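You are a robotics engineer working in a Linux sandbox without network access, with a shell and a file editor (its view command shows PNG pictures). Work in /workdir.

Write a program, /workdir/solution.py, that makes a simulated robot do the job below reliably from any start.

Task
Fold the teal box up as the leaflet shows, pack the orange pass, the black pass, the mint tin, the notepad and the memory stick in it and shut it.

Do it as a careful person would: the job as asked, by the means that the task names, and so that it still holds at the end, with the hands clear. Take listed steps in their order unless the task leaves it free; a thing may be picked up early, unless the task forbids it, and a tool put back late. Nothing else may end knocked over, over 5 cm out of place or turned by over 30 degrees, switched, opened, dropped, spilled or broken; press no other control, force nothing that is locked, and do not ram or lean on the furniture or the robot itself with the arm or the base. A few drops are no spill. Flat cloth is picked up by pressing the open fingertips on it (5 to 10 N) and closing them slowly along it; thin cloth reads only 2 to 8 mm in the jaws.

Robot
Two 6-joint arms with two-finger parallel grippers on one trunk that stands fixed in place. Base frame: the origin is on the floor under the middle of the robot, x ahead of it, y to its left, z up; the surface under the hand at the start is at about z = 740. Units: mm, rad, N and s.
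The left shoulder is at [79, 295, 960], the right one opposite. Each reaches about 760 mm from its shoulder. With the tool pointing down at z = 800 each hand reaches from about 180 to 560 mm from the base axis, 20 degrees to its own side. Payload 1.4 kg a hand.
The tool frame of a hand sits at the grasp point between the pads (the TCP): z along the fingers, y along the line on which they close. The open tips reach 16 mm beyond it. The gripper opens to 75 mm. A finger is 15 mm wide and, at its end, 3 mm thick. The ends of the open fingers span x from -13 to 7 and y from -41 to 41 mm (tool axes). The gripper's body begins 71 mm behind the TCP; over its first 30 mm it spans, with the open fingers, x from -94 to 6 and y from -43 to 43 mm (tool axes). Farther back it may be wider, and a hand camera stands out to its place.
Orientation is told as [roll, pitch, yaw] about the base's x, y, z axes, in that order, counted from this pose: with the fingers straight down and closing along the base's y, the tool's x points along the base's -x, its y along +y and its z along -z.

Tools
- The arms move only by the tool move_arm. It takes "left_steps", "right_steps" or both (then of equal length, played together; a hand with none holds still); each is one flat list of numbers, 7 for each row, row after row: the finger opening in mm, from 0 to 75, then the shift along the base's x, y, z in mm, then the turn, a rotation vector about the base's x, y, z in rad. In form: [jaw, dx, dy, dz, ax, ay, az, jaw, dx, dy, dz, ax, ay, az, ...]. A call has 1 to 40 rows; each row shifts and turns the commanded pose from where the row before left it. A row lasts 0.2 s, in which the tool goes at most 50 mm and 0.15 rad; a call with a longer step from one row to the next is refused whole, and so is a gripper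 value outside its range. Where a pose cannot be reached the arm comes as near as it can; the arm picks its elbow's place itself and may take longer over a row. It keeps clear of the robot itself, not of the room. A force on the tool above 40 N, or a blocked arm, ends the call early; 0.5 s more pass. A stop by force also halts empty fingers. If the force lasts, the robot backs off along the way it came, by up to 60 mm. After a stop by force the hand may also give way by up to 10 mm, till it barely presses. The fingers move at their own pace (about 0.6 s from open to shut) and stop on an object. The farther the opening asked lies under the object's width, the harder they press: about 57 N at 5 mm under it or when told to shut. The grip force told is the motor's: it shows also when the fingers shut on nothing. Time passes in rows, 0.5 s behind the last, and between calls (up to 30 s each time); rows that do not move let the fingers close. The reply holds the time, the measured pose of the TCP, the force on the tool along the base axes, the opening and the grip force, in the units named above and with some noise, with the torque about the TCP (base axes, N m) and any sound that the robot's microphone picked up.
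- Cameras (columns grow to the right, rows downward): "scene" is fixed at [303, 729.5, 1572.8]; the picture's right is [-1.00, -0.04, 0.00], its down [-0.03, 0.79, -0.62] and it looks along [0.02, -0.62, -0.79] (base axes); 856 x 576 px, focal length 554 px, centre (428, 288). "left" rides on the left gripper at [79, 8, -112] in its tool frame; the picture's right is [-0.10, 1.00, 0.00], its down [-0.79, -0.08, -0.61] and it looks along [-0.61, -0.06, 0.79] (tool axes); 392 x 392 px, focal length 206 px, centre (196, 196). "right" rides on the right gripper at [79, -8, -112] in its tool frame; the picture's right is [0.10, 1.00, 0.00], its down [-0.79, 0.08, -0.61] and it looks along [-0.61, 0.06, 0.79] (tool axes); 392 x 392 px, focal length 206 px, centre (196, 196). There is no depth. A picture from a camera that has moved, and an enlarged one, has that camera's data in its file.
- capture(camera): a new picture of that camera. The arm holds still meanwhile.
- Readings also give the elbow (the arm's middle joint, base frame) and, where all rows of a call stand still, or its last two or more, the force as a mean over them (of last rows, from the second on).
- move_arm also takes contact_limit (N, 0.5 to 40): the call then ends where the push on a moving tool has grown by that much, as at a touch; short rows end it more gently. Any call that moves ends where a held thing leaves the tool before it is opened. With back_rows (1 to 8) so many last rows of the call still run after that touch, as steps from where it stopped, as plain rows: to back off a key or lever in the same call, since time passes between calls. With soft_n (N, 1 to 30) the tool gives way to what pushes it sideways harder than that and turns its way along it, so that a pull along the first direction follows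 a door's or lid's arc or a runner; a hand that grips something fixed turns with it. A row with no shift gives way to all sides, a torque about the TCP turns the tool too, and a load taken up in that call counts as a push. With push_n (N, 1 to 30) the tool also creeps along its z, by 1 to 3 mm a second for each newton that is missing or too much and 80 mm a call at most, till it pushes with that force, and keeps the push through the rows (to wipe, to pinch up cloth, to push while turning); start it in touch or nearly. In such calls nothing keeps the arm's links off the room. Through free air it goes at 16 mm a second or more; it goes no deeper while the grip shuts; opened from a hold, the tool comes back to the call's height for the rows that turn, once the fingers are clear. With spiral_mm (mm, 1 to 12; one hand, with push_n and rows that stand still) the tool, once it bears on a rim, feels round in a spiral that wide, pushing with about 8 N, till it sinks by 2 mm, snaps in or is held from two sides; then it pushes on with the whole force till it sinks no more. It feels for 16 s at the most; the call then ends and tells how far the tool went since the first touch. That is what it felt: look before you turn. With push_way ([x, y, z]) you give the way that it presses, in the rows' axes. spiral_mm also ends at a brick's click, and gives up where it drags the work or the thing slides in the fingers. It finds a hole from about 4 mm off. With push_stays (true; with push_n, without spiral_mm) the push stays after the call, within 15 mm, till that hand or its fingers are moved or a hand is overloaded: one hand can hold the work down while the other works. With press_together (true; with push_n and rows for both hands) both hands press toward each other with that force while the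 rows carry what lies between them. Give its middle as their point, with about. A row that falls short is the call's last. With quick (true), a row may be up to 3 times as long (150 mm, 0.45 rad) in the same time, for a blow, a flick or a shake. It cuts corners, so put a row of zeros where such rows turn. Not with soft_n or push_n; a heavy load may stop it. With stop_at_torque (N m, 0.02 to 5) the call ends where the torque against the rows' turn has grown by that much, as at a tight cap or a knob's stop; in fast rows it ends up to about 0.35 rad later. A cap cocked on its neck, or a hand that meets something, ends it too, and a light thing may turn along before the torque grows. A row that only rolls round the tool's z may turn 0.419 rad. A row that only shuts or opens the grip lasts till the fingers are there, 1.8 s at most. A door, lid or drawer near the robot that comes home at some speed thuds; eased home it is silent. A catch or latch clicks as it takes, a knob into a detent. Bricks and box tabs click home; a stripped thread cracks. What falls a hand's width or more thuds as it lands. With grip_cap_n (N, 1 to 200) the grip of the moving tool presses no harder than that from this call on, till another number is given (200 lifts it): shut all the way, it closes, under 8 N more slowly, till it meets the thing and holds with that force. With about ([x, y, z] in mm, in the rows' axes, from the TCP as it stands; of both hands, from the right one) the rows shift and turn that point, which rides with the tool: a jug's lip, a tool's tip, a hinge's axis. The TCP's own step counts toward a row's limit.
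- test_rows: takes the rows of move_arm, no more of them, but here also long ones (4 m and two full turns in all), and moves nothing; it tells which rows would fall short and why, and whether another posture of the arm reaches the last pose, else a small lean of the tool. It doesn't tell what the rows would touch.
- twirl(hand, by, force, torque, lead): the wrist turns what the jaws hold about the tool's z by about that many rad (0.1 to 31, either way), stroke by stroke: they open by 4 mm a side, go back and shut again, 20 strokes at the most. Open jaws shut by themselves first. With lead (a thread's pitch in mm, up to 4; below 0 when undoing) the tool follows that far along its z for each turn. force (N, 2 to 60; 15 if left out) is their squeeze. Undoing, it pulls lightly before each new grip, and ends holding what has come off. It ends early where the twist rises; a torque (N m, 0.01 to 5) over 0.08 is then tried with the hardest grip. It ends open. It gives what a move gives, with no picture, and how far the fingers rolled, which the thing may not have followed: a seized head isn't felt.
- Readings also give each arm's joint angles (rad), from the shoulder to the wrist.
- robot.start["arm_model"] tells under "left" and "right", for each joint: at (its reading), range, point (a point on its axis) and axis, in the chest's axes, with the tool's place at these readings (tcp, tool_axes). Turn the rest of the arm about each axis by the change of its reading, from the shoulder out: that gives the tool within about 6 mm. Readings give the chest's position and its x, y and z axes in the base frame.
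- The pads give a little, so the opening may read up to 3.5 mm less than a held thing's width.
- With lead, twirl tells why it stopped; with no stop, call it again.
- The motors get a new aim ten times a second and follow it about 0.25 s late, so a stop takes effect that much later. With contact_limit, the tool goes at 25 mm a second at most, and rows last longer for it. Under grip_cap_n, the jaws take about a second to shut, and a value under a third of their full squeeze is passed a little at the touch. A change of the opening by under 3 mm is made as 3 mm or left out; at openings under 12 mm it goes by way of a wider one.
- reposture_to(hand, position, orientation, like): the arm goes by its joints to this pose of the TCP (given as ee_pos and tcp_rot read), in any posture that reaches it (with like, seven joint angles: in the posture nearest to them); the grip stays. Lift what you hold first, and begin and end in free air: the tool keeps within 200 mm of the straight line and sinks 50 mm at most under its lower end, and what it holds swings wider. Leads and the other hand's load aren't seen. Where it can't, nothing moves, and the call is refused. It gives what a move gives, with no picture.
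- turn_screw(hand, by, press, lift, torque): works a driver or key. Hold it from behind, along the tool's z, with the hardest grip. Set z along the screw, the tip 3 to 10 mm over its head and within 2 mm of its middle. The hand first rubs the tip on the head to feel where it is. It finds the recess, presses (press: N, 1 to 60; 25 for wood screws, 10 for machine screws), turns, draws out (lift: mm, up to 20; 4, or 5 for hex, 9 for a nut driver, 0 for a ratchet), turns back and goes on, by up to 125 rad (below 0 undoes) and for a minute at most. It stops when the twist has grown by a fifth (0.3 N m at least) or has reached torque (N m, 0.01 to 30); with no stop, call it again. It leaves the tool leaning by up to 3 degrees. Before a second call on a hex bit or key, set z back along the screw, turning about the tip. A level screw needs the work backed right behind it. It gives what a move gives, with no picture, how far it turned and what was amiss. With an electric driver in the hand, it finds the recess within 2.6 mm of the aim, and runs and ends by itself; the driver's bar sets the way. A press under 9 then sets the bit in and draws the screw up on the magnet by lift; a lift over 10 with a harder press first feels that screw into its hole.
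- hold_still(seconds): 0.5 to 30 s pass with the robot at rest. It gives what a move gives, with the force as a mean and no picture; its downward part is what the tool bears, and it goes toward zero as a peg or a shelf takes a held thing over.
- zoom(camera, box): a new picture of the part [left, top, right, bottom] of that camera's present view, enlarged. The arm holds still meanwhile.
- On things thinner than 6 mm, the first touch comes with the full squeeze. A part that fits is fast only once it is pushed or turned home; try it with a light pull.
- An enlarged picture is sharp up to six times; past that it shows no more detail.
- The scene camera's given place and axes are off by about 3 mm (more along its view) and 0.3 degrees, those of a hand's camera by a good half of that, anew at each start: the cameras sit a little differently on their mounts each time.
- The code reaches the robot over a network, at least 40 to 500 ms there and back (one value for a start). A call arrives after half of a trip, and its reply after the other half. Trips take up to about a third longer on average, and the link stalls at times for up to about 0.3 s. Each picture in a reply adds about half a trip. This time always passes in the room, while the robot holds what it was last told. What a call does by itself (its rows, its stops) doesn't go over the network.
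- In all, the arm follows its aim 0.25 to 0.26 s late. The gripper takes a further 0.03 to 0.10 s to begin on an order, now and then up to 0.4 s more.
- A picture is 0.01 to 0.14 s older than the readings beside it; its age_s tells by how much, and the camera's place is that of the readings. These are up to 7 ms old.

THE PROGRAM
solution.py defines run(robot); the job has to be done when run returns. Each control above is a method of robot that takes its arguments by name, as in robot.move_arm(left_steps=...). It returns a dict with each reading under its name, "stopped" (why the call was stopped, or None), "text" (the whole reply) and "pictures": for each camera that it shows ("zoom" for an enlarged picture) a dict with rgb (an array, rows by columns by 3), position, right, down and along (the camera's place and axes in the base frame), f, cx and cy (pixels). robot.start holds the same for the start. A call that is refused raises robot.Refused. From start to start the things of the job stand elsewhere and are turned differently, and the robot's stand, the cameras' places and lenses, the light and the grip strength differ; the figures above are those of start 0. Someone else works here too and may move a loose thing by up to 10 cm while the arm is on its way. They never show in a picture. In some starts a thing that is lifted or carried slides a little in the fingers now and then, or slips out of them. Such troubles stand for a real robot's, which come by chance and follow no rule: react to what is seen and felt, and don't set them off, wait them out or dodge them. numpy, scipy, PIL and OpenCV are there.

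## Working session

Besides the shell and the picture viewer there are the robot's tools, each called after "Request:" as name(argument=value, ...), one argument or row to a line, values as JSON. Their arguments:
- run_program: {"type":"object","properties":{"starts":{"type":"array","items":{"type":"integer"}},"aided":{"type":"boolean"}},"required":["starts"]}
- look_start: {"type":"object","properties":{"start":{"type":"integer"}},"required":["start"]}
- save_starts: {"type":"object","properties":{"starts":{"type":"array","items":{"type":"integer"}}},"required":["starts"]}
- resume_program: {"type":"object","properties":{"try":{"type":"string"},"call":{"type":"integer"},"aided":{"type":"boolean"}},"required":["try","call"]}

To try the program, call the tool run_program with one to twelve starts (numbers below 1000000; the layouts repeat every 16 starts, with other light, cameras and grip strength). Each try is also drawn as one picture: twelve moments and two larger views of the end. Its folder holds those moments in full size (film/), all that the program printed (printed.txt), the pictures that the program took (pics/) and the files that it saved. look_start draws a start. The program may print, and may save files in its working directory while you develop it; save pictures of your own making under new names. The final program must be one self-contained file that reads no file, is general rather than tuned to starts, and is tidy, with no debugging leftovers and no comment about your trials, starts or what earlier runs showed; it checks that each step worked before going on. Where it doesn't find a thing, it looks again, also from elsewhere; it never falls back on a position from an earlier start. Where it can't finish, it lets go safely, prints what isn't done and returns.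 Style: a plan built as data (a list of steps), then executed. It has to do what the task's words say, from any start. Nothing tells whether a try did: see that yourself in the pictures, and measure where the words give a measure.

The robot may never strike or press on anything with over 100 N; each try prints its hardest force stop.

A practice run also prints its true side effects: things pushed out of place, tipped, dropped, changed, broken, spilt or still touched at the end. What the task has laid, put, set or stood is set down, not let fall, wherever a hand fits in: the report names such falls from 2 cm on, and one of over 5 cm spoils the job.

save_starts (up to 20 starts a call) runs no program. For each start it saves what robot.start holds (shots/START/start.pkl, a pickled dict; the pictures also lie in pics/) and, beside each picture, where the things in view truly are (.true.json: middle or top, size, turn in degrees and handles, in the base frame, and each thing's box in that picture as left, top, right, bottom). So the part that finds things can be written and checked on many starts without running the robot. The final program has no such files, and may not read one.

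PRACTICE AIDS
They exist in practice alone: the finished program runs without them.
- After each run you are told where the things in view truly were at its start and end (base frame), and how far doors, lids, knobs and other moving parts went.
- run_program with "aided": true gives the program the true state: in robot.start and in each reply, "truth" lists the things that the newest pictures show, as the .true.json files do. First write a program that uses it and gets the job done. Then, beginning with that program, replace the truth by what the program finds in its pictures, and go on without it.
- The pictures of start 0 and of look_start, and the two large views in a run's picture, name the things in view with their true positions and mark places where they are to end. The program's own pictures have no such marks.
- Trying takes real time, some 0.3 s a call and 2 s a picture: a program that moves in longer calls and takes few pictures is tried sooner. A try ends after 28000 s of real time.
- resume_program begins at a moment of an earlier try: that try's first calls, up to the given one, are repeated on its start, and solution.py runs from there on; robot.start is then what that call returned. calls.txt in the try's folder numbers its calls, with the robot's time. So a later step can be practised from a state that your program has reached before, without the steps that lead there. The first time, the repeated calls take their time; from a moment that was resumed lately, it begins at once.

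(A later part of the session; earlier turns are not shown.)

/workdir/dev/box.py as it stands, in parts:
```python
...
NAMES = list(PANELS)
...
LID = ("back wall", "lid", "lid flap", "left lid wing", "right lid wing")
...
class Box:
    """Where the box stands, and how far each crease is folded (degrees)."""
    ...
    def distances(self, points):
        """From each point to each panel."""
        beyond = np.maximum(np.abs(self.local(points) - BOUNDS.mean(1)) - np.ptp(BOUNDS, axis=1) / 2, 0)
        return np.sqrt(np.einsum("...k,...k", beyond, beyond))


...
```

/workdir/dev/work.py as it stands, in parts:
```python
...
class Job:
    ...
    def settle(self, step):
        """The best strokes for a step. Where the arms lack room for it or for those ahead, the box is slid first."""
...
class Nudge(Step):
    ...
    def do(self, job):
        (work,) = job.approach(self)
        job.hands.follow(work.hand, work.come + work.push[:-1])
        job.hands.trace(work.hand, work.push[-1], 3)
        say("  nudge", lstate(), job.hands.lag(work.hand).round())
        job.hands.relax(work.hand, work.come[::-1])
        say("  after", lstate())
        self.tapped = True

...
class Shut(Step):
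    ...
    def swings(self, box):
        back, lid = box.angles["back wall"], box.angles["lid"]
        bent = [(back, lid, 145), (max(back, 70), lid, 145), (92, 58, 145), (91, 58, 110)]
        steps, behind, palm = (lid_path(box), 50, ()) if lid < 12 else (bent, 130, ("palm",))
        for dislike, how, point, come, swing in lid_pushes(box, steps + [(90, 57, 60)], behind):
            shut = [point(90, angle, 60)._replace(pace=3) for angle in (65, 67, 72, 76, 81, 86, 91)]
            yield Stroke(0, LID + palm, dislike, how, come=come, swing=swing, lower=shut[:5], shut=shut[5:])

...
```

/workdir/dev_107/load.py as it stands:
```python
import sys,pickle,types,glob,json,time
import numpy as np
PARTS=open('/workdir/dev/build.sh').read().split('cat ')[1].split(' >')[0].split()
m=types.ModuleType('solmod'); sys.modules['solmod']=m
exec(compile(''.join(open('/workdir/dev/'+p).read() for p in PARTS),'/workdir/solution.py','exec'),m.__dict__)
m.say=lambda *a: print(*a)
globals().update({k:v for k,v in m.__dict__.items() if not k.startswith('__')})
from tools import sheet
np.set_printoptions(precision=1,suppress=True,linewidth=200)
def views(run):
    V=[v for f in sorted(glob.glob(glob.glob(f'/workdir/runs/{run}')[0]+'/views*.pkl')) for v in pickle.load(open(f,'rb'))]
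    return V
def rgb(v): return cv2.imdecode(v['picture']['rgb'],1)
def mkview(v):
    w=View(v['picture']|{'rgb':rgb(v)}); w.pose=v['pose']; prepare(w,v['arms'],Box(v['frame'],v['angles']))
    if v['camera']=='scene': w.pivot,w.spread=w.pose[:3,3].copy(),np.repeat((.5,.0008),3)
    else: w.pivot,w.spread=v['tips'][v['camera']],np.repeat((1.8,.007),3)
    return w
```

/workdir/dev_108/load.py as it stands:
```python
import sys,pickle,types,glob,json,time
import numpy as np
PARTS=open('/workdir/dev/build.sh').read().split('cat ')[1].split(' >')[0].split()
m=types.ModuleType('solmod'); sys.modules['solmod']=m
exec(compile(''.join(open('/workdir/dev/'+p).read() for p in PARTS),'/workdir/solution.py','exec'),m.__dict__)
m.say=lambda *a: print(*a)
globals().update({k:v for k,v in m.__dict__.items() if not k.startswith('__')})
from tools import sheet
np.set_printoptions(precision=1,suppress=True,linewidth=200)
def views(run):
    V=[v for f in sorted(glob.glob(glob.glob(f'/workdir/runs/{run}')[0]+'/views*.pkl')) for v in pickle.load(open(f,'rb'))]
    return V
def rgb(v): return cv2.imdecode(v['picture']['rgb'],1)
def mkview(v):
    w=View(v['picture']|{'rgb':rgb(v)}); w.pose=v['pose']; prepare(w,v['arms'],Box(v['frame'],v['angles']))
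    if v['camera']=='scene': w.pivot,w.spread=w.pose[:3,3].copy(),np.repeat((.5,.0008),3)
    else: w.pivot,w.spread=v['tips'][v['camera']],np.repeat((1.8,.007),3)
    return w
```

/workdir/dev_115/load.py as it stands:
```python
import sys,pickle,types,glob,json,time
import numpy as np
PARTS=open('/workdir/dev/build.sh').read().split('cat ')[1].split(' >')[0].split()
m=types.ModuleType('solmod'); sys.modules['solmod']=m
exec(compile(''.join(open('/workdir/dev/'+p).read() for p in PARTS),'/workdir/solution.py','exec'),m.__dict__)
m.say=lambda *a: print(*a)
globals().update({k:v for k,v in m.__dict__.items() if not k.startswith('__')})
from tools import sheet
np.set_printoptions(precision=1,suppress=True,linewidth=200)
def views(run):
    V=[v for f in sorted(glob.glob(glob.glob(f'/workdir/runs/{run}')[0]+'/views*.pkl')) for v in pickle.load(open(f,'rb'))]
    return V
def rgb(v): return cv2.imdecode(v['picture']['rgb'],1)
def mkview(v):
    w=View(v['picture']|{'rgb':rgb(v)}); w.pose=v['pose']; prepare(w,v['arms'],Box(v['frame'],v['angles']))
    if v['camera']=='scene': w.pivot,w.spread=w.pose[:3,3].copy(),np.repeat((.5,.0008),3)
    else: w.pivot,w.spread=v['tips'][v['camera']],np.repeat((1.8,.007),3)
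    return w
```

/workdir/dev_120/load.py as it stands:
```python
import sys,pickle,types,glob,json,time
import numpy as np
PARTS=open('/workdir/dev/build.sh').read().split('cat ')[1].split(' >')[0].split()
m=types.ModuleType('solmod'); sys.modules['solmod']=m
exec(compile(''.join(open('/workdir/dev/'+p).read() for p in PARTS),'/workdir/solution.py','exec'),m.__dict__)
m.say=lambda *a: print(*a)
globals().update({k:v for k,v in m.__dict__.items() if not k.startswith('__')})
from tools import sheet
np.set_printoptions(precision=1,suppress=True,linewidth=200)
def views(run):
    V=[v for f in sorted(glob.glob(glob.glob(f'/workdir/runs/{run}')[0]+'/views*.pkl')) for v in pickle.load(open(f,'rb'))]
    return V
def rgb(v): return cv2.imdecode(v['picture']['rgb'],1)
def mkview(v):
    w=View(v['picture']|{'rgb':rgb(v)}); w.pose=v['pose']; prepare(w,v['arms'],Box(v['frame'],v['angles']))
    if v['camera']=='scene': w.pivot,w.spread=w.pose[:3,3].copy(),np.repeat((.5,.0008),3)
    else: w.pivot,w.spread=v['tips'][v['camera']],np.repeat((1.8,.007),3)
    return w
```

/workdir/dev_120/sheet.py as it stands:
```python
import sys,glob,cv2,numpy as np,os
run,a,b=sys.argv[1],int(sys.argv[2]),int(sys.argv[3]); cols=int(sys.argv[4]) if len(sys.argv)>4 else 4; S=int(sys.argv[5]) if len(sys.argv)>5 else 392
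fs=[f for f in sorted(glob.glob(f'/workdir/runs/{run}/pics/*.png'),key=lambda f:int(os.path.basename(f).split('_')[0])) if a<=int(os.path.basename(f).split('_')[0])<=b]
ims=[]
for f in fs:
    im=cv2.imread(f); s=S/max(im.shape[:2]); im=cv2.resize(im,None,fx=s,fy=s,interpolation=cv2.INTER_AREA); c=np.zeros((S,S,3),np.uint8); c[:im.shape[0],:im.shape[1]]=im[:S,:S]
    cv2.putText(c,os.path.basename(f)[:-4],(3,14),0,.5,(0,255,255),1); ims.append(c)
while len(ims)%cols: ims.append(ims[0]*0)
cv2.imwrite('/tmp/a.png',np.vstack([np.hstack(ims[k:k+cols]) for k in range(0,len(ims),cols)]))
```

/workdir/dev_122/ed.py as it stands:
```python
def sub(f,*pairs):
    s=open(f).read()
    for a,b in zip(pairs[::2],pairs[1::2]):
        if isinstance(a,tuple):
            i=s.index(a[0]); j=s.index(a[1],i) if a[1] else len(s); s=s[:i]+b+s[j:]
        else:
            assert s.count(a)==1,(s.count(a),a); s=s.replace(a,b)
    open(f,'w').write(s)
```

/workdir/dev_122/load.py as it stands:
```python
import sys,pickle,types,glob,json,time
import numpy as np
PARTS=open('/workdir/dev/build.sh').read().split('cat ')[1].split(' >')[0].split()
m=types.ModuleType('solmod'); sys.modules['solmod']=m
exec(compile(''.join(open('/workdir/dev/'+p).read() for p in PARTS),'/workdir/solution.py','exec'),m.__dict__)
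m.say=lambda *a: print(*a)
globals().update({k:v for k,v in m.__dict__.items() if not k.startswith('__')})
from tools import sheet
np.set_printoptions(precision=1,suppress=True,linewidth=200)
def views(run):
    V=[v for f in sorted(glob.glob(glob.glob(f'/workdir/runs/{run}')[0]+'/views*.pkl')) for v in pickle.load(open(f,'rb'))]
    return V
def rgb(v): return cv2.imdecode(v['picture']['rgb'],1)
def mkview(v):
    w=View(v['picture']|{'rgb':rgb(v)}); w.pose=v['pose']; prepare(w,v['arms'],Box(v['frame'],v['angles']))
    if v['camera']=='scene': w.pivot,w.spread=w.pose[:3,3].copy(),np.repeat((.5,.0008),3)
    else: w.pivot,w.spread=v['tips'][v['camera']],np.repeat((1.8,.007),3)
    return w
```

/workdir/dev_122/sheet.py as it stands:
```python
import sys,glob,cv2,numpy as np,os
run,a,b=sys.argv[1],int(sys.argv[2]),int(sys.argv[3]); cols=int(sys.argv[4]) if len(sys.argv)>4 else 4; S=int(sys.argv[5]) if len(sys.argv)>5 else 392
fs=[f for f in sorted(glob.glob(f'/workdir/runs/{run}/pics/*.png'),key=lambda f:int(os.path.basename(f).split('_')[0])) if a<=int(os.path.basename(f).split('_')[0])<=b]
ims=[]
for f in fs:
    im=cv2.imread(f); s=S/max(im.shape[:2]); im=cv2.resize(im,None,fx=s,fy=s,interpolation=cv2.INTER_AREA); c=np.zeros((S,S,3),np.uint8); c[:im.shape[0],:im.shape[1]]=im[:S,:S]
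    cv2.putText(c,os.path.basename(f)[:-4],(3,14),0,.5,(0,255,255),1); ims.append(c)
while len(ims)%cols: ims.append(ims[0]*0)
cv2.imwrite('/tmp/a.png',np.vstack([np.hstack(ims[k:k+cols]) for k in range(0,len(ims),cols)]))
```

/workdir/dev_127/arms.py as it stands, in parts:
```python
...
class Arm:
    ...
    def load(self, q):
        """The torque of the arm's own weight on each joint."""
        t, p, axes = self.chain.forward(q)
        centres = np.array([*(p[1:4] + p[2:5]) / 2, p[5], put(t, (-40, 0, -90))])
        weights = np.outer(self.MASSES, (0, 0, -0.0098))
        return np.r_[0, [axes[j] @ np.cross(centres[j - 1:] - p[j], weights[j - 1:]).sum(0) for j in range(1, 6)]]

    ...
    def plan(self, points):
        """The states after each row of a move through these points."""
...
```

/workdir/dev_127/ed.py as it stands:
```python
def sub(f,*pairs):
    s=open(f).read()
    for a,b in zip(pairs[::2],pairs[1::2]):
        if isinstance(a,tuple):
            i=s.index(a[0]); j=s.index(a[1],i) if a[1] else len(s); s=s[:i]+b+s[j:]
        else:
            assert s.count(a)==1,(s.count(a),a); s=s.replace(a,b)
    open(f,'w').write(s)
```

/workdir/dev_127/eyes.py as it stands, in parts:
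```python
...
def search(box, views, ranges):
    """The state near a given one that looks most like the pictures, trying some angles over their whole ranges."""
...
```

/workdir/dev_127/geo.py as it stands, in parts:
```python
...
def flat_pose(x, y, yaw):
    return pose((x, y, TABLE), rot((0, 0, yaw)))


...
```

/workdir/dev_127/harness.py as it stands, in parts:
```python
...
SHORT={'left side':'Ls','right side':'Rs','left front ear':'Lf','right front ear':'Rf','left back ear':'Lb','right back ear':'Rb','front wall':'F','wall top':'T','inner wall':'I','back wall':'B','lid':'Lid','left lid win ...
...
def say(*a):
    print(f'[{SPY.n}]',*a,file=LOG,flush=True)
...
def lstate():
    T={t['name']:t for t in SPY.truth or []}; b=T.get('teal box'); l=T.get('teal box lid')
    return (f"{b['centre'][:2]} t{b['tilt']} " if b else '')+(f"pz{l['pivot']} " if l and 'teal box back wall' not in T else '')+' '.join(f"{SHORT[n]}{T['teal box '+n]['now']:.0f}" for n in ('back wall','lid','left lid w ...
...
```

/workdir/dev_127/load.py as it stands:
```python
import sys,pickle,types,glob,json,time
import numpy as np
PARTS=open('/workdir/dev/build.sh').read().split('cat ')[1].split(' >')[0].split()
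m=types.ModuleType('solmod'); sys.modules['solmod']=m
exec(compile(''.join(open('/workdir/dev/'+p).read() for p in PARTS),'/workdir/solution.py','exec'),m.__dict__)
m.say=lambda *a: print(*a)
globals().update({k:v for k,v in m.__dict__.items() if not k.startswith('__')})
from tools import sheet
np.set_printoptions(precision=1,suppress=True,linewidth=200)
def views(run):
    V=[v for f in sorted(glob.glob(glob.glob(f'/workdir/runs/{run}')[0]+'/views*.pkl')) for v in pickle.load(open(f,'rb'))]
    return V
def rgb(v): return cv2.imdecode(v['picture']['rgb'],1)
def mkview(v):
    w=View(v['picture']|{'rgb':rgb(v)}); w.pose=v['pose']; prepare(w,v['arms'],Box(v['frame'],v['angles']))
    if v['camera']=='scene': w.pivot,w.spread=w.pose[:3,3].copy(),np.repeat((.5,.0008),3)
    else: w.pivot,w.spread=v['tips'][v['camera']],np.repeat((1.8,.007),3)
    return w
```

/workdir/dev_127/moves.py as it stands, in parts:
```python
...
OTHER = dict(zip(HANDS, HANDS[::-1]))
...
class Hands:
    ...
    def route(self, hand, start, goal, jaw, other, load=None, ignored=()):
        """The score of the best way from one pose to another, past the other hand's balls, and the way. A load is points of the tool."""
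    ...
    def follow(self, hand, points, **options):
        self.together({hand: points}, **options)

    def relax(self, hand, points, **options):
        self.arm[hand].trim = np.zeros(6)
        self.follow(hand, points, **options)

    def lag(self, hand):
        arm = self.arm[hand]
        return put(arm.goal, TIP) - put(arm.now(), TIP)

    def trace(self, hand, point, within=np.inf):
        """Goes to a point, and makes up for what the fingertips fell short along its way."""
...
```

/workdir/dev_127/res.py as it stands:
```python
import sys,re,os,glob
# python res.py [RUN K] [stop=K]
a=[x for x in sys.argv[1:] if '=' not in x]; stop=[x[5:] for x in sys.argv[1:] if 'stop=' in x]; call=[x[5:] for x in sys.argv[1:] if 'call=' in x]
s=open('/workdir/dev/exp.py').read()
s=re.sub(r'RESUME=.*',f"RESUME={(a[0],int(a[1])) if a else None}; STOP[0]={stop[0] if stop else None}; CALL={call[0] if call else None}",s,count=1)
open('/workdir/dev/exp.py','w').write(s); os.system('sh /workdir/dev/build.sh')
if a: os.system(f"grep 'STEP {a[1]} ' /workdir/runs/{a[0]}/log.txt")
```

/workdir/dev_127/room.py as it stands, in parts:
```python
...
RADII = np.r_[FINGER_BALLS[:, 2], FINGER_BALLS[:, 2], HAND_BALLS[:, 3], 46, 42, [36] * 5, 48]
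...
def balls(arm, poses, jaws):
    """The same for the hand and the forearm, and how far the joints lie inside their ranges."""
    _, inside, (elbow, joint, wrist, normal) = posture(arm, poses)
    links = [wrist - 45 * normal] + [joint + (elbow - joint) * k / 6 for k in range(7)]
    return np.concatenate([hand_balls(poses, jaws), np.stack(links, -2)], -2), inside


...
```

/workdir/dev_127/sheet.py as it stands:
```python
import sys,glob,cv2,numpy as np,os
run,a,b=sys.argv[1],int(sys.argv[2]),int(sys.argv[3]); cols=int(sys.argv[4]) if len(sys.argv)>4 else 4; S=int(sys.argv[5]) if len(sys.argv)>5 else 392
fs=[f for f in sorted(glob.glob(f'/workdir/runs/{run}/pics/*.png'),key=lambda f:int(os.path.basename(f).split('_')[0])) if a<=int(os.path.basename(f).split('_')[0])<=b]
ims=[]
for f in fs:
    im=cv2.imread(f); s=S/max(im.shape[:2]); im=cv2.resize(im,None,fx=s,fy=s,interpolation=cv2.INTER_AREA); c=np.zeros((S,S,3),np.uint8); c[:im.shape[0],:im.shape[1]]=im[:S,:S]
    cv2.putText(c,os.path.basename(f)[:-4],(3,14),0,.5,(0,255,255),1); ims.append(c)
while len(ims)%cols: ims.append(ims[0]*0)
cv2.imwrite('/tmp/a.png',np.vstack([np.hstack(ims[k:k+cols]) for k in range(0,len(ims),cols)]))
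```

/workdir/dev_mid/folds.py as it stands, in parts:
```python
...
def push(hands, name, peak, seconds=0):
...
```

```bash
cd /workdir/dev; cat > t.py <<'E'
from load import *
import re
rows=[]
for f in sorted(glob.glob('/workdir/runs/1[01][0-9]_*/log.txt')):
    run=f.split('/')[3]; m=re.search(r'\[(\d+)\]   swing.*Lid(\d+).*\[([^\]]*)\]',open(f).read())
    if not m: continue
    L=pickle.load(open(f'/workdir/runs/{run}/calls.pkl','rb')); A={}
    for n,name,kw,r in L:
        if n>int(m[1]): break
        for t in r.get('truth') or []:
            if 'now' in t: A[t['name'][9:]]=t['now']
    for s in ('left','right'):
        if s+' side' in A and s+' lid wing' in A:
            a,w=A[s+' side'],A[s+' lid wing']; rows.append((round(1.6+19.5*np.radians(w-90)-52.5*np.radians(a-90),1),run,s,a,w,m[2],m[3]))
rows.sort()
for r in rows[:14]: print(*r)
print(np.percentile([r[3] for r in rows],[0,10,50,90,100]))
for run in ['134_start436']:
    for n,name,kw,r in pickle.load(open(f'/workdir/runs/{run}/calls.pkl','rb')):
        if n in (891,892,893,910,911,935,936,937,941,942,943,944,945,946): print(n,name,r.get('left_contact_force'),r.get('right_contact_force'),{SHORT[t['name'][9:]]:t['now'] for t in r['truth'] if 'now' in t})
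E
python3 t.py; python3 sheet.py 134_start436 938 940 3 560
```

```text
0.2 105_start311 right 91.4 89.8 55  1.  2. -2.
0.8 101_start84 left 90.3 88.4 58  1.  3. -3.
0.8 105_start311 left 90.5 89.1 55  1.  2. -2.
0.8 113_start369 left 90.4 88.6 57  3.  4. -2.
0.9 101_start94 left 90.6 89.7 59 3. 2. 2.
0.9 111_start362 right 91.4 91.6 58 -2. -3. -1.
0.9 111_start366 left 91.0 90.6 60 4. 4. 4.
1.0 108_start314 right 90.5 89.5 56  0. -2. -2.
1.0 112_start369 left 90.5 89.5 57 2. 3. 0.
1.1 101_start82 right 91.0 91.3 58 -0.  4. -3.
1.1 101_start88 left 90.6 90.0 59 4. 4. 1.
1.1 105_start307 right 90.5 89.9 58 3. 5. 2.
1.1 105_start310 left 90.4 89.5 57  4.  4. -1.
1.1 106_start301 left 90.5 90.0 56 -1.  2. -1.
[89.3 90.2 90.5 90.6 91.4]
891 move_arm [3.4, 1.0, 0.2] [0.2, -2.0, 16.2] {'T': 92.4, 'F': 90.2, 'I': 86.8, 'Lid': 18.1, 'Fl': 78.8, 'Ls': 90.5, 'Rs': 91.4, 'Lw': 91.0, 'Lb': 93.3}
892 move_arm [4.3, 0.5, -1.6] [-0.1, -0.8, 16.2] {'T': 92.4, 'F': 90.3, 'I': 86.8, 'Lid': 18.1, 'Lw': 91.0, 'B': 43.5, 'Lb': 93.3, 'Ls': 90.5, 'Rs': 91.4}
893 move_arm [1.2, 3.7, -1.2] [-0.2, -1.5, 13.5] {'T': 94.3, 'I': 85.1, 'F': 90.2, 'Lid': 39.0, 'Lw': 91.0, 'Lb': 95.4, 'B': 90.7, 'Ls': 90.4, 'Fl': 78.6}
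910 move_arm [2.1, 0.8, 0.8] [6.4, 3.2, -0.2] {'Rw': 93.6, 'Rb': 96.2, 'Lid': 18.4, 'B': 42.8, 'Rs': 91.4, 'Fl': 78.6, 'Lb': 93.2, 'Lw': 91.0, 'T': 94.3}
911 move_arm [1.4, -0.2, 1.1] [2.3, 1.6, -0.5] {'Rw': 95.6, 'Rb': 96.2, 'Lid': 18.3, 'B': 41.6, 'Rs': 91.4, 'Fl': 78.6, 'Lb': 93.2, 'Lw': 91.0, 'T': 94.3}
935 move_arm [-2.0, -0.6, 0.4] [-3.1, -0.5, 15.7] {'T': 94.3, 'F': 89.7, 'I': 84.9, 'Fl': 78.6, 'Lid': 17.9, 'Ls': 90.4, 'Rs': 91.4, 'Lw': 99.8, 'Rw': 90.9}
936 move_arm [-2.8, 1.7, 0.6] [-0.9, 0.3, 15.2] {'T': 94.3, 'F': 89.7, 'I': 84.9, 'Lid': 17.9, 'B': 40.9, 'Lw': 99.8, 'Rw': 90.9, 'Lb': 93.2, 'Rb': 96.2}
937 move_arm [-4.0, 4.4, 0.8] [-2.0, -1.4, 12.1] {'T': 94.3, 'Lid': 50.0, 'I': 84.9, 'F': 90.0, 'Fl': 78.5, 'Rw': 90.9, 'B': 90.7, 'Lw': 99.6, 'Rb': 98.5}
941 move_arm [-2.4, 3.0, 0.1] [0.0, 0.4, -0.9] {'Lid': 49.1, 'Fl': 78.5, 'T': 94.3, 'F': 89.5, 'I': 84.9, 'Rw': 90.9, 'B': 90.7, 'Lw': 99.6, 'Rb': 98.4}
942 move_arm [-5.9, 7.4, 3.0] [0.8, -2.9, -0.4] {'Lid': 50.5, 'Fl': 81.0, 'T': 94.3, 'I': 84.9, 'F': 89.5, 'Rw': 90.8, 'B': 90.7, 'Lw': 99.6, 'Rb': 98.1}
943 move_arm [-4.1, 4.8, 5.2] [1.7, -2.5, -0.4] {'Lid': 50.7, 'Fl': 80.9, 'T': 94.3, 'I': 84.9, 'F': 89.5, 'Rw': 90.8, 'B': 90.7, 'Lw': 99.6, 'Rb': 98.1}
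944 move_arm [2.1, 2.2, 5.4] [-0.5, -2.4, 2.0] {'Lid': 52.0, 'Fl': 120.0, 'T': 94.3, 'I': 84.9, 'F': 89.5, 'Rw': 90.8, 'B': 90.7, 'Lw': 99.6, 'Rb': 98.1}
945 move_arm [0.6, 3.9, 7.3] [-0.4, -1.9, 0.0] {'Lid': 52.1, 'Fl': 121.3, 'T': 94.3, 'I': 84.9, 'F': 89.5, 'Rw': 90.8, 'B': 90.7, 'Lw': 99.6, 'Rb': 98.1}
946 move_arm [0.9, 3.0, 4.9] [0.5, -1.5, 1.4] {'Lid': 59.4, 'Fl': 126.6, 'T': 94.3, 'I': 84.9, 'F': 89.5, 'B': 90.7, 'Rw': 90.8, 'Lw': 99.6, 'Rb': 98.1}Traceback (most recent call last):
  File "/workdir/dev/sheet.py", line 9, in <module>
    cv2.imwrite('/tmp/a.png',np.vstack([np.hstack(ims[k:k+cols]) for k in range(0,len(ims),cols)]))
                             ~~~~~~~~~^^^^^^^^^^^^^^^^^^^^^^^^^^^^^^^^^^^^^^^^^^^^^^^^^^^^^^^^^^^^
    return _nx.concatenate(arrs, 0, dtype=dtype, casting=casting)
           ~~~~~~~~~~~~~~~^^^^^^^^^^^^^^^^^^^^^^^^^^^^^^^^^^^^^^^
ValueError: need at least one array to concatenate
```

View /tmp/a.png

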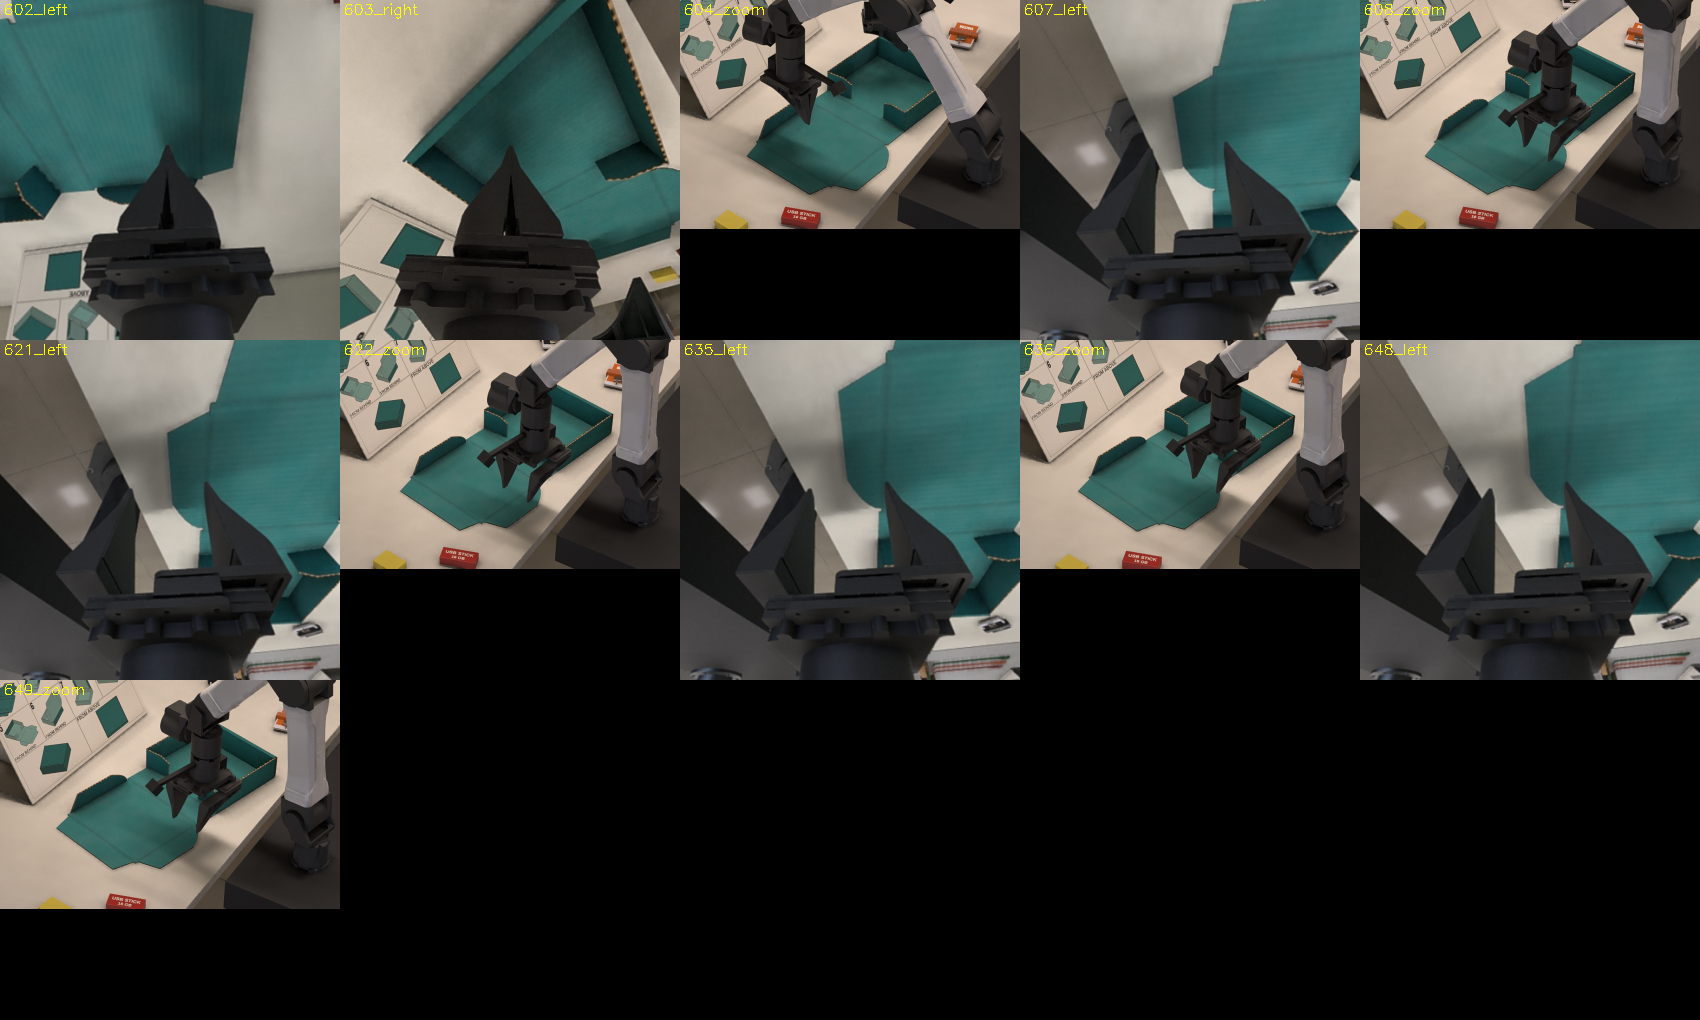

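```bash
cd /workdir/dev; PYTHONPATH=. python3 - <<'E'
from ed import sub
sub('work.py','if lid < 12 else (bent','if lid < 27 else (bent',
'''        job.hands.follow(work.hand, work.come + work.push[:-1])
        job.hands.trace(work.hand, work.push[-1], 3)
        say("  nudge", lstate(), job.hands.lag(work.hand).round())
        job.hands.relax(work.hand, work.come[::-1])
''','''        job.hands.follow(work.hand, work.come + work.push)
        say("  nudge", lstate(), job.hands.lag(work.hand).round())
        job.hands.follow(work.hand, work.come[::-1])
''')
E
python res.py 129_start436 37 call=878
```

```text
[837] STEP 37 Shut lid t 1782 cpu 72
```

Request:
resume_program(
  try="128_start436",
  call=878,
  aided=true,
)

```text
start 436: the program ran to its end; ended at 2199 s after 145 calls; force stops 0; side effects: none; picture: runs/135_start436/film.png
truly, at the start (base frame, mm): teal box middle [522.0, -85.0, 741.0], turned 32.0 degrees; orange pass middle [418.0, -334.0, 748.0], turned 51.0 degrees; teal box inside top [521.0, -84.0, 743.0], turned 32.0 degrees; black pass middle [631.0, -383.0, 748.0], turned 0.0 degrees; mint tin middle [536.0, 287.0, 749.0], turned -44.0 degrees; notepad middle [651.0, 494.0, 749.0], turned -43.0 degrees; memory stick middle [446.0, 491.0, 749.0], turned 15.0 degrees; teal box left back ear middle [347.0, -55.0, 741.0], turned to 0.0 degrees (shut 90.0, open 0.0); teal box left side middle [408.0, -155.0, 741.0], turned to 0.0 degrees (shut 90.0, open 0.0); teal box left lid wing middle [294.0, 51.0, 741.0], turned to 0.0 degrees (shut 90.0, open 0.0); teal box left front ear middle [470.0, -255.0, 741.0], turned to -0.0 degrees (shut 90.0, open 0.0); teal box back wall middle [460.0, 16.0, 741.0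], turned to -0.0 degrees (shut 90.0, open 0.0); teal box lid middle [401.0, 112.0, 741.0], turned to -0.0 degrees (shut 90.0, open 0.0); teal box front wall middle [584.0, -186.0, 741.0], turned to -0.0 degrees (shut 90.0, open 0.0); teal box wall top middle [599.0, -211.0, 741.0], turned to -0.0 degrees (shut 90.0, open 0.0); teal box inner wall middle [615.0, -236.0, 741.0], turned to -0.0 degrees (shut 90.0, open 0.0)
truly, at the end (base frame, mm): teal box middle [493.0, -232.0, 741.0], turned -15.0 degrees; orange pass middle [417.0, -239.0, 751.0], turned -15.0 degrees; teal box inside top [493.0, -230.0, 743.0], turned -15.0 degrees; black pass middle [518.0, -265.0, 751.0], turned -14.0 degrees; mint tin middle [433.0, -170.0, 752.0], turned -16.0 degrees; notepad middle [512.0, -196.0, 752.0], turned 166.0 degrees; memory stick middle [463.0, -259.0, 752.0], turned -106.0 degrees; teal box lid flap middle [559.0, 9.0, 923.0], turned to 38.5 degrees (shut 90.0, open 0.0); teal box left lid wing middle [440.0, -31.0, 851.0], turned to 84.8 degrees (shut 90.0, open 0.0); teal box lid middle [544.0, -46.0, 835.0], turned to 17.7 degrees (shut 90.0, open 0.0); teal box right lid wing middle [638.0, -86.0, 851.0], turned to 90.7 degrees (shut 90.0, open 0.0); teal box left back ear middle [442.0, -127.0, 768.0], turned to 90.6 degrees (shut 90.0, open 0.0); teal box back wall middle [523.0, -122.0, 756.0], turned to 31.8 degrees (shut 90.0, open 0.0); teal box right back ear middle [589.0, -170.0, 767.0], turned to 96.4 degrees (shut 90.0, open 0.0); teal box left side middle [390.0, -204.0, 768.0], turned to 90.5 degrees (shut 90.0, open 0.0); teal box right side middle [595.0, -260.0, 768.0], turned to 91.1 degrees (shut 90.0, open 0.0)
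truly, parts that move: teal box left back ear turns from 90 (shut) to 0 (open) degrees: 0 at the start, 0 to 96.2 on the way, 90.6 at the end; teal box left side turns from 90 (shut) to 0 (open) degrees: 0 at the start, 0 to 90.5 on the way, 90.5 at the end; teal box left lid wing turns from 90 (shut) to 0 (open) degrees: 0 at the start, 0 to 92.8 on the way, 84.8 at the end; teal box left front ear turns from 90 (shut) to 0 (open) degrees: -0 at the start, -0 to -0 on the way, -0 at the end; teal box back wall turns from 90 (shut) to 0 (open) degrees: -0 at the start, -0 to 90.7 on the way, 31.8 at the end; teal box lid turns from 90 (shut) to 0 (open) degrees: -0 at the start, -0 to 39.5 on the way, 17.7 at the end; teal box front wall turns from 90 (shut) to 0 (open) degrees: -0 at the start, -0 to 90.5 on the way, 89.5 at the end; teal box wall top turns from 90 (shut) to 0 (open) degrees: -0 at the start, -0 to 92.5 on the way, 92.4 at the end
EXC
```

```bash
cd /workdir/runs; d=$(ls -d 13*_start436 | tail -1); echo $d; cut -c1-150 $d/log.txt
```

```text
135_start436
[888] GRAFT {'Ls': 90.5, 'Rs': 91.4, 'Rb': 98.9, 'F': 89.5, 'T': 92.4, 'I': 86.8, 'Lid': 18.2, 'Lw': 91.0, 'Fl': 78.8}
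[888] STEP 37 Shut lid t 1872 cpu 1
[888]  settle [0.75] l(-90, 32, -18, 0) r(90, 0, 0) 
[893]  see lrs 246/372 434,-8,-20 e-1,1,0 l0,1,1 r-2,-2,0
[896]   swing [434.0, -5.0] t0 pz[466.0, 80.0, 794.0] Lid40 Lw91 Rw87 Fl79 T92 [ -5. -13. -29.]
[899]  see lrs 143/188 435,-8,-20 e2,6,0 l1,5,2 r0,-3,-5 Lid41~0(40)
[904]  see lrs 345/534 437,-28,-27 e0,3,0 l-1,1,3 r-2,-2,1 B64~0 B48~1 Lid16~1(19)
[904] STEP 38 Nudge right lid wing t 1900 cpu 2
[904]  settle [0.18] r(315, 34, 45, -25) 
[908]  see rs 126/217 438,-30,-27 e2,1,0 r2,-2,0
[909]   nudge [423.0, -22.0] t0 B42 Lid19 Lw91 Rw97 Fl79 T92 [ 11. -14.   2.]
[910]   after [423.0, -22.0] t0 B42 Lid19 Lw91 Rw91 Fl79 T92
[910] STEP 39 Nudge left lid wing t 1915 cpu 2
[910]  settle [1.0] l(270, 18, 0, 25) 
[914]  see ls 131/388 459,-36,-13 e20,65,-1 l1,0,1 B48~0(30)!
[914] route 0.08
[917]  see lsr 177/523 459,-36,-13 e20,66,-1 l1,0,1 r0,0,5 B48~0(30)!
[920]  see lsrl 274/744 456,-46,-13 e17,55,-1 l-2,-9,5 r0,0,5 l3,2,3 B48~0(30)! Fl88~2(79)!
[923]  see lsrlr 291/830 455,-46,-13 e16,56,-1 l-2,-9,5 r0,0,4 l2,1,3 r2,0,3 B48~0(30)! Fl89~2(79)!
[926]  see lsrlrl 338/962 455,-45,-13 e16,56,-1 l-2,-8,4 r0,0,3 l2,2,3 r1,-2,3 l1,0,3 B48~0(30)! Fl89~2(79)!
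[926]  settle [0.98] l(270, 18, 0, 25) 
[929]  see ls 93/344 455,-46,-12 e16,55,0 l2,0,2 B48~0(30)! Fl91~2(79)!
[932]  see lsr 147/511 456,-47,-12 e17,55,0 l1,0,2 r0,0,5 B48~0(30)! Fl90~2(79)!
[935]  see lsrl 213/706 455,-49,-12 e15,52,0 l1,-2,2 r0,0,5 l2,2,3 B48~0(30)! Fl88~2(79)!
[938]  see lsrlr 241/800 455,-48,-12 e15,53,0 l1,-1,2 r0,0,5 l2,2,3 r2,-1,3 B48~0(30)! Fl88~2(79)!
[941]  see lsrlrl 288/908 454,-49,-12 e15,53,0 l0,-2,1 r0,0,5 l2,2,3 r2,-1,3 l1,0,4 B48~0(30)! Fl88~2(79)!
[944]  see ls 97/343 456,-48,-12 e17,54,0 l1,0,1 B48~0(30)! Fl89~2(79)!
[947]  see lsr 152/508 456,-48,-12 e17,53,-1 l1,0,2 r-1,0,5 B48~0(30)! Fl89~2(79)!
[950]  see lsrl 207/693 455,-51,-12 e16,51,0 l1,-2,2 r-1,0,5 l3,2,3 B48~0(30)! Fl86~2(79)
[953]  see lsrlr 240/801 454,-50,-12 e15,51,0 l0,-2,1 r-2,0,5 l2,2,3 r2,0,3 B48~0(30)! Fl86~2(79)
[956]  see lsrlrl 295/916 454,-50,-12 e15,51,0 l0,-2,1 r-2,0,5 l2,2,3 r2,0,3 l1,0,3 B48~0(30)! Fl86~2(79)
[958]   nudge [445.0, -99.0] t0 B32 Lid17 Lw93 Rw91 Fl79 [-8. -1. -1.]
[959]   after [445.0, -99.0] t0 B32 Lid17 Lw93 Rw91 Fl79 T92
[961]  see s 186/321 452,-103,-16 e5,-3,0 B57~1 B-12~4 Lid69~3 Fl86~3(79)
[963]  see sl 149/407 439,-151,-16 e-4,-12,2 l-7,3,2 B56~0(56) B34~1(34) Lid23~1(23) Fl87~3(117)!
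[963] route -0.49
[965]  see sll 154/573 440,-150,-16 e10,136,-19 l-7,4,2 l-1,0,0 B56~0(44)! B34~1(27) Lid23~1(17) Lw98~1(85)! Fl87~3(79)
[968]  see sllr 147/686 441,-145,-16 e18,151,-10 l-5,2,-1 l-1,0,0 r0,0,0 B57~0(44)! B37~1(30) Lid20~1(15) Lb96~2(91) Lw98~2(85)! Fl86~3(71)!
[971]  see sllrl 156/797 440,-149,-16 e17,147,-10 l-7,3,0 l-1,0,0 r0,1,0 l1,0,0 B57~0(44)! B35~1(30) Lid22~1(15) Lw98~2(85)! Fl86~3(71)!
[971]  settle [0.82] l(-90, 32, -18, 0) r(90, 0, 0) 
[976]  see lrs 332/629 520,-97,-18 e3,-2,0 l2,5,1 r1,-3,-1 Lw99~2(85)! Fl86~3(3)!
[976]  settle [-0.19] l(-90, 32, -18, 40) r(90, 0, 0) 
[976] route -0.69
[981]  see lrs 236/588 552,-47,-19 e2,0,0 l-1,4,0 r0,-2,-1 Lw99~3(85)! Fl85~3(3)!
[983]  see lrsr 366/768 552,-47,-19 e1,1,0 l-1,5,-1 r0,-2,-1 r-1,-1,1 Lw99~3(85)! Fl85~3(3)!
[983] route -0.68
[986]  see lrsrl 369/934 552,-47,-19 e46,138,-4 l-1,4,0 r0,-2,-1 r-2,-1,1 l0,1,-2 Lw99~3(85)! Fl86~3(53)!
[989]  see lrsrlr 378/1032 552,-47,-19 e46,138,-4 l-1,4,0 r0,-2,-1 r-1,-2,1 l0,2,-2 r-1,2,0 Lw99~3(85)! Fl86~3(39)!
[992]  see lrsrlrl 391/1209 552,-48,-19 e47,144,-4 l-1,4,0 r0,-3,-1 r-1,-2,1 l0,1,-1 r-1,2,0 l1,3,-2 B35~0(30) Lw99~3(85)! Fl86~3(40)!
[992]  settle [-1.0] 
[992] TROUBLE the arms have no room
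[1000]  see ls 15/302 547,-116,-33 e53,119,-18 l0,0,-1 B93~2(48)! B47~11(30)! Lid46~12(18)! Lw99~3(85)! Fl86~3(39)!
[1000] route 0.14
[1003]  see lsr 51/479 544,-110,-32 e50,125,-17 l1,1,-1 r-3,-1,-2 B94~1(50)! B45~5(32)! Lid49~5(18)! Lw99~3(85)! Fl86~3(38)!
[1006]  see lsrl 371/643 495,-233,-15 e1,3,0 l1,1,1 r-1,0,1 l-3,3,0 B49~0(50) B32~1(32) Lid17~1(18) Fl86~3(38)!
[1006]  settle [-1.0] 
[1006] TROUBLE the arms have no room
[1014]  see ls 247/473 495,-235,-15 e1,1,0 l-4,3,3 B51~0(50) B29~1(32) Lid22~1(18) Fl86~3(38)!
[1017]  see lsr 328/595 495,-235,-15 e1,0,0 l-4,4,4 r-1,0,1 B50~0(50) B29~1(32) Lid21~1(18) Fl85~3(38)!
[1017]  settle [-1.0] 
[1017] TROUBLE the arms have no room
  File "solution.py", line 2492, in run
    main(robot)
    ~~~~^^^^^^^
  File "solution.py", line 2558, in main
    execute(job,plan)
    ~~~~~~~^^^^^^^^^^
  File "solution.py", line 2428, in execute
    raise Trouble(f"the {step.name} doesn't stay as it should")
solmod.Trouble: the lid doesn't stay as it should
[1023] END cpu 19 clock 2199.1
```

```bash
cd /workdir/dev; cat > t.py <<'E'
from load import *
for n,name,kw,r in pickle.load(open(f'/workdir/runs/135_start436/calls.pkl','rb')):
    if n in (906,909,910,911,912,913):
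        T={t['name']:t for t in r['truth']}
        print(n,name,[k for k in kw],r.get('left_ee_pos'),r.get('right_ee_pos'),T['teal box']['centre'],T['teal box']['yaw'],T['teal box']['tilt'],{SHORT[t['name'][9:]]:t['now'] for t in r['truth'] if 'now' in t and t['name'][9:] in LID})
n,(job,plan,W)=pickle.load(open('/workdir/runs/135_start436/ck_39.pkl','rb'))
h=job.hands
st=job.settle(plan[0])[0]
true=Box(W@flat_pose(423,-22,np.radians(-19)),job.room.box.angles|{'back wall':42,'lid':19})
for hand,goal in (('right',h.park['right']),('left',st.come[0].pose)):
    a=h.arm[hand]; o=h.arm[OTHER[hand]]
    s,path=h.route(hand,a.goal,goal,0,balls(o,o.goal,0)[0])
    print(hand,round(s,2))
    for p in [a.goal]+path:
        c=balls(a,p,0)[0]; out=[]
        for b in (job.room.box,true):
            g=b.distances(c)-RADII[:,None]; i,j=np.unravel_index(g.argmin(),g.shape); out+=[g.min().round(),i,NAMES[j]]
        if out[0]<60: print('  ',p[:3,3].round(),*out)
E
python3 t.py
```

```text
906 move_arm ['grip_cap_n', 'right_steps'] [254.9, 482.8, 990.3] [612.1, 31.0, 923.1] [436.0, -27.0, 741.0] -27.0 0 {'Rw': 84.9, 'Lid': 19.1, 'Fl': 78.8, 'B': 43.9, 'Lw': 91.0}
909 move_arm ['right_steps'] [254.9, 482.8, 990.3] [560.2, 60.9, 874.1] [423.0, -22.0, 741.0] -21.0 0 {'Rw': 96.6, 'Lid': 18.8, 'B': 42.4, 'Fl': 78.8, 'Lw': 91.0}
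910 move_arm ['right_steps'] [255.0, 482.8, 990.3] [611.5, 28.4, 924.2] [423.0, -22.0, 741.0] -21.0 0 {'Rw': 91.0, 'Lid': 18.6, 'Fl': 78.8, 'B': 42.2, 'Lw': 91.0}
911 move_arm ['grip_cap_n', 'left_steps'] [380.5, 146.6, 919.3] [611.5, 28.5, 924.2] [438.0, -97.0, 741.0] -12.0 0 {'Rw': 90.9, 'Lw': 91.7, 'Fl': 78.8, 'Lid': 16.9, 'B': 30.3}
912 move_arm ['grip_cap_n', 'right_steps'] [380.3, 146.4, 919.3] [256.3, -473.1, 991.4] [438.0, -97.0, 741.0] -12.0 0 {'Lw': 91.9, 'Fl': 78.8, 'Lid': 16.8, 'Rw': 90.9, 'B': 30.4}
913 capture ['camera'] None None [438.0, -97.0, 741.0] -12.0 0 {'Lw': 91.9, 'Fl': 78.8, 'Lid': 16.8, 'Rw': 90.9, 'B': 30.4}
 settle [1.0] l(270, 18, 0, 25) 
right 0.62
   [614.  22. 912.] 25.0 22 right lid wing 50.0 55 lid flap
   [615. -14. 915.] 56.0 19 right lid wing 74.0 55 lid flap
left 0.51
   [394. 215. 955.] 37.0 8 lid flap 9.0 0 lid flap
   [390. 180. 935.] 28.0 0 left lid wing -4.0 10 lid flap
   [382. 146. 914.] 21.0 1 left lid wing -1.0 22 left lid wing
```

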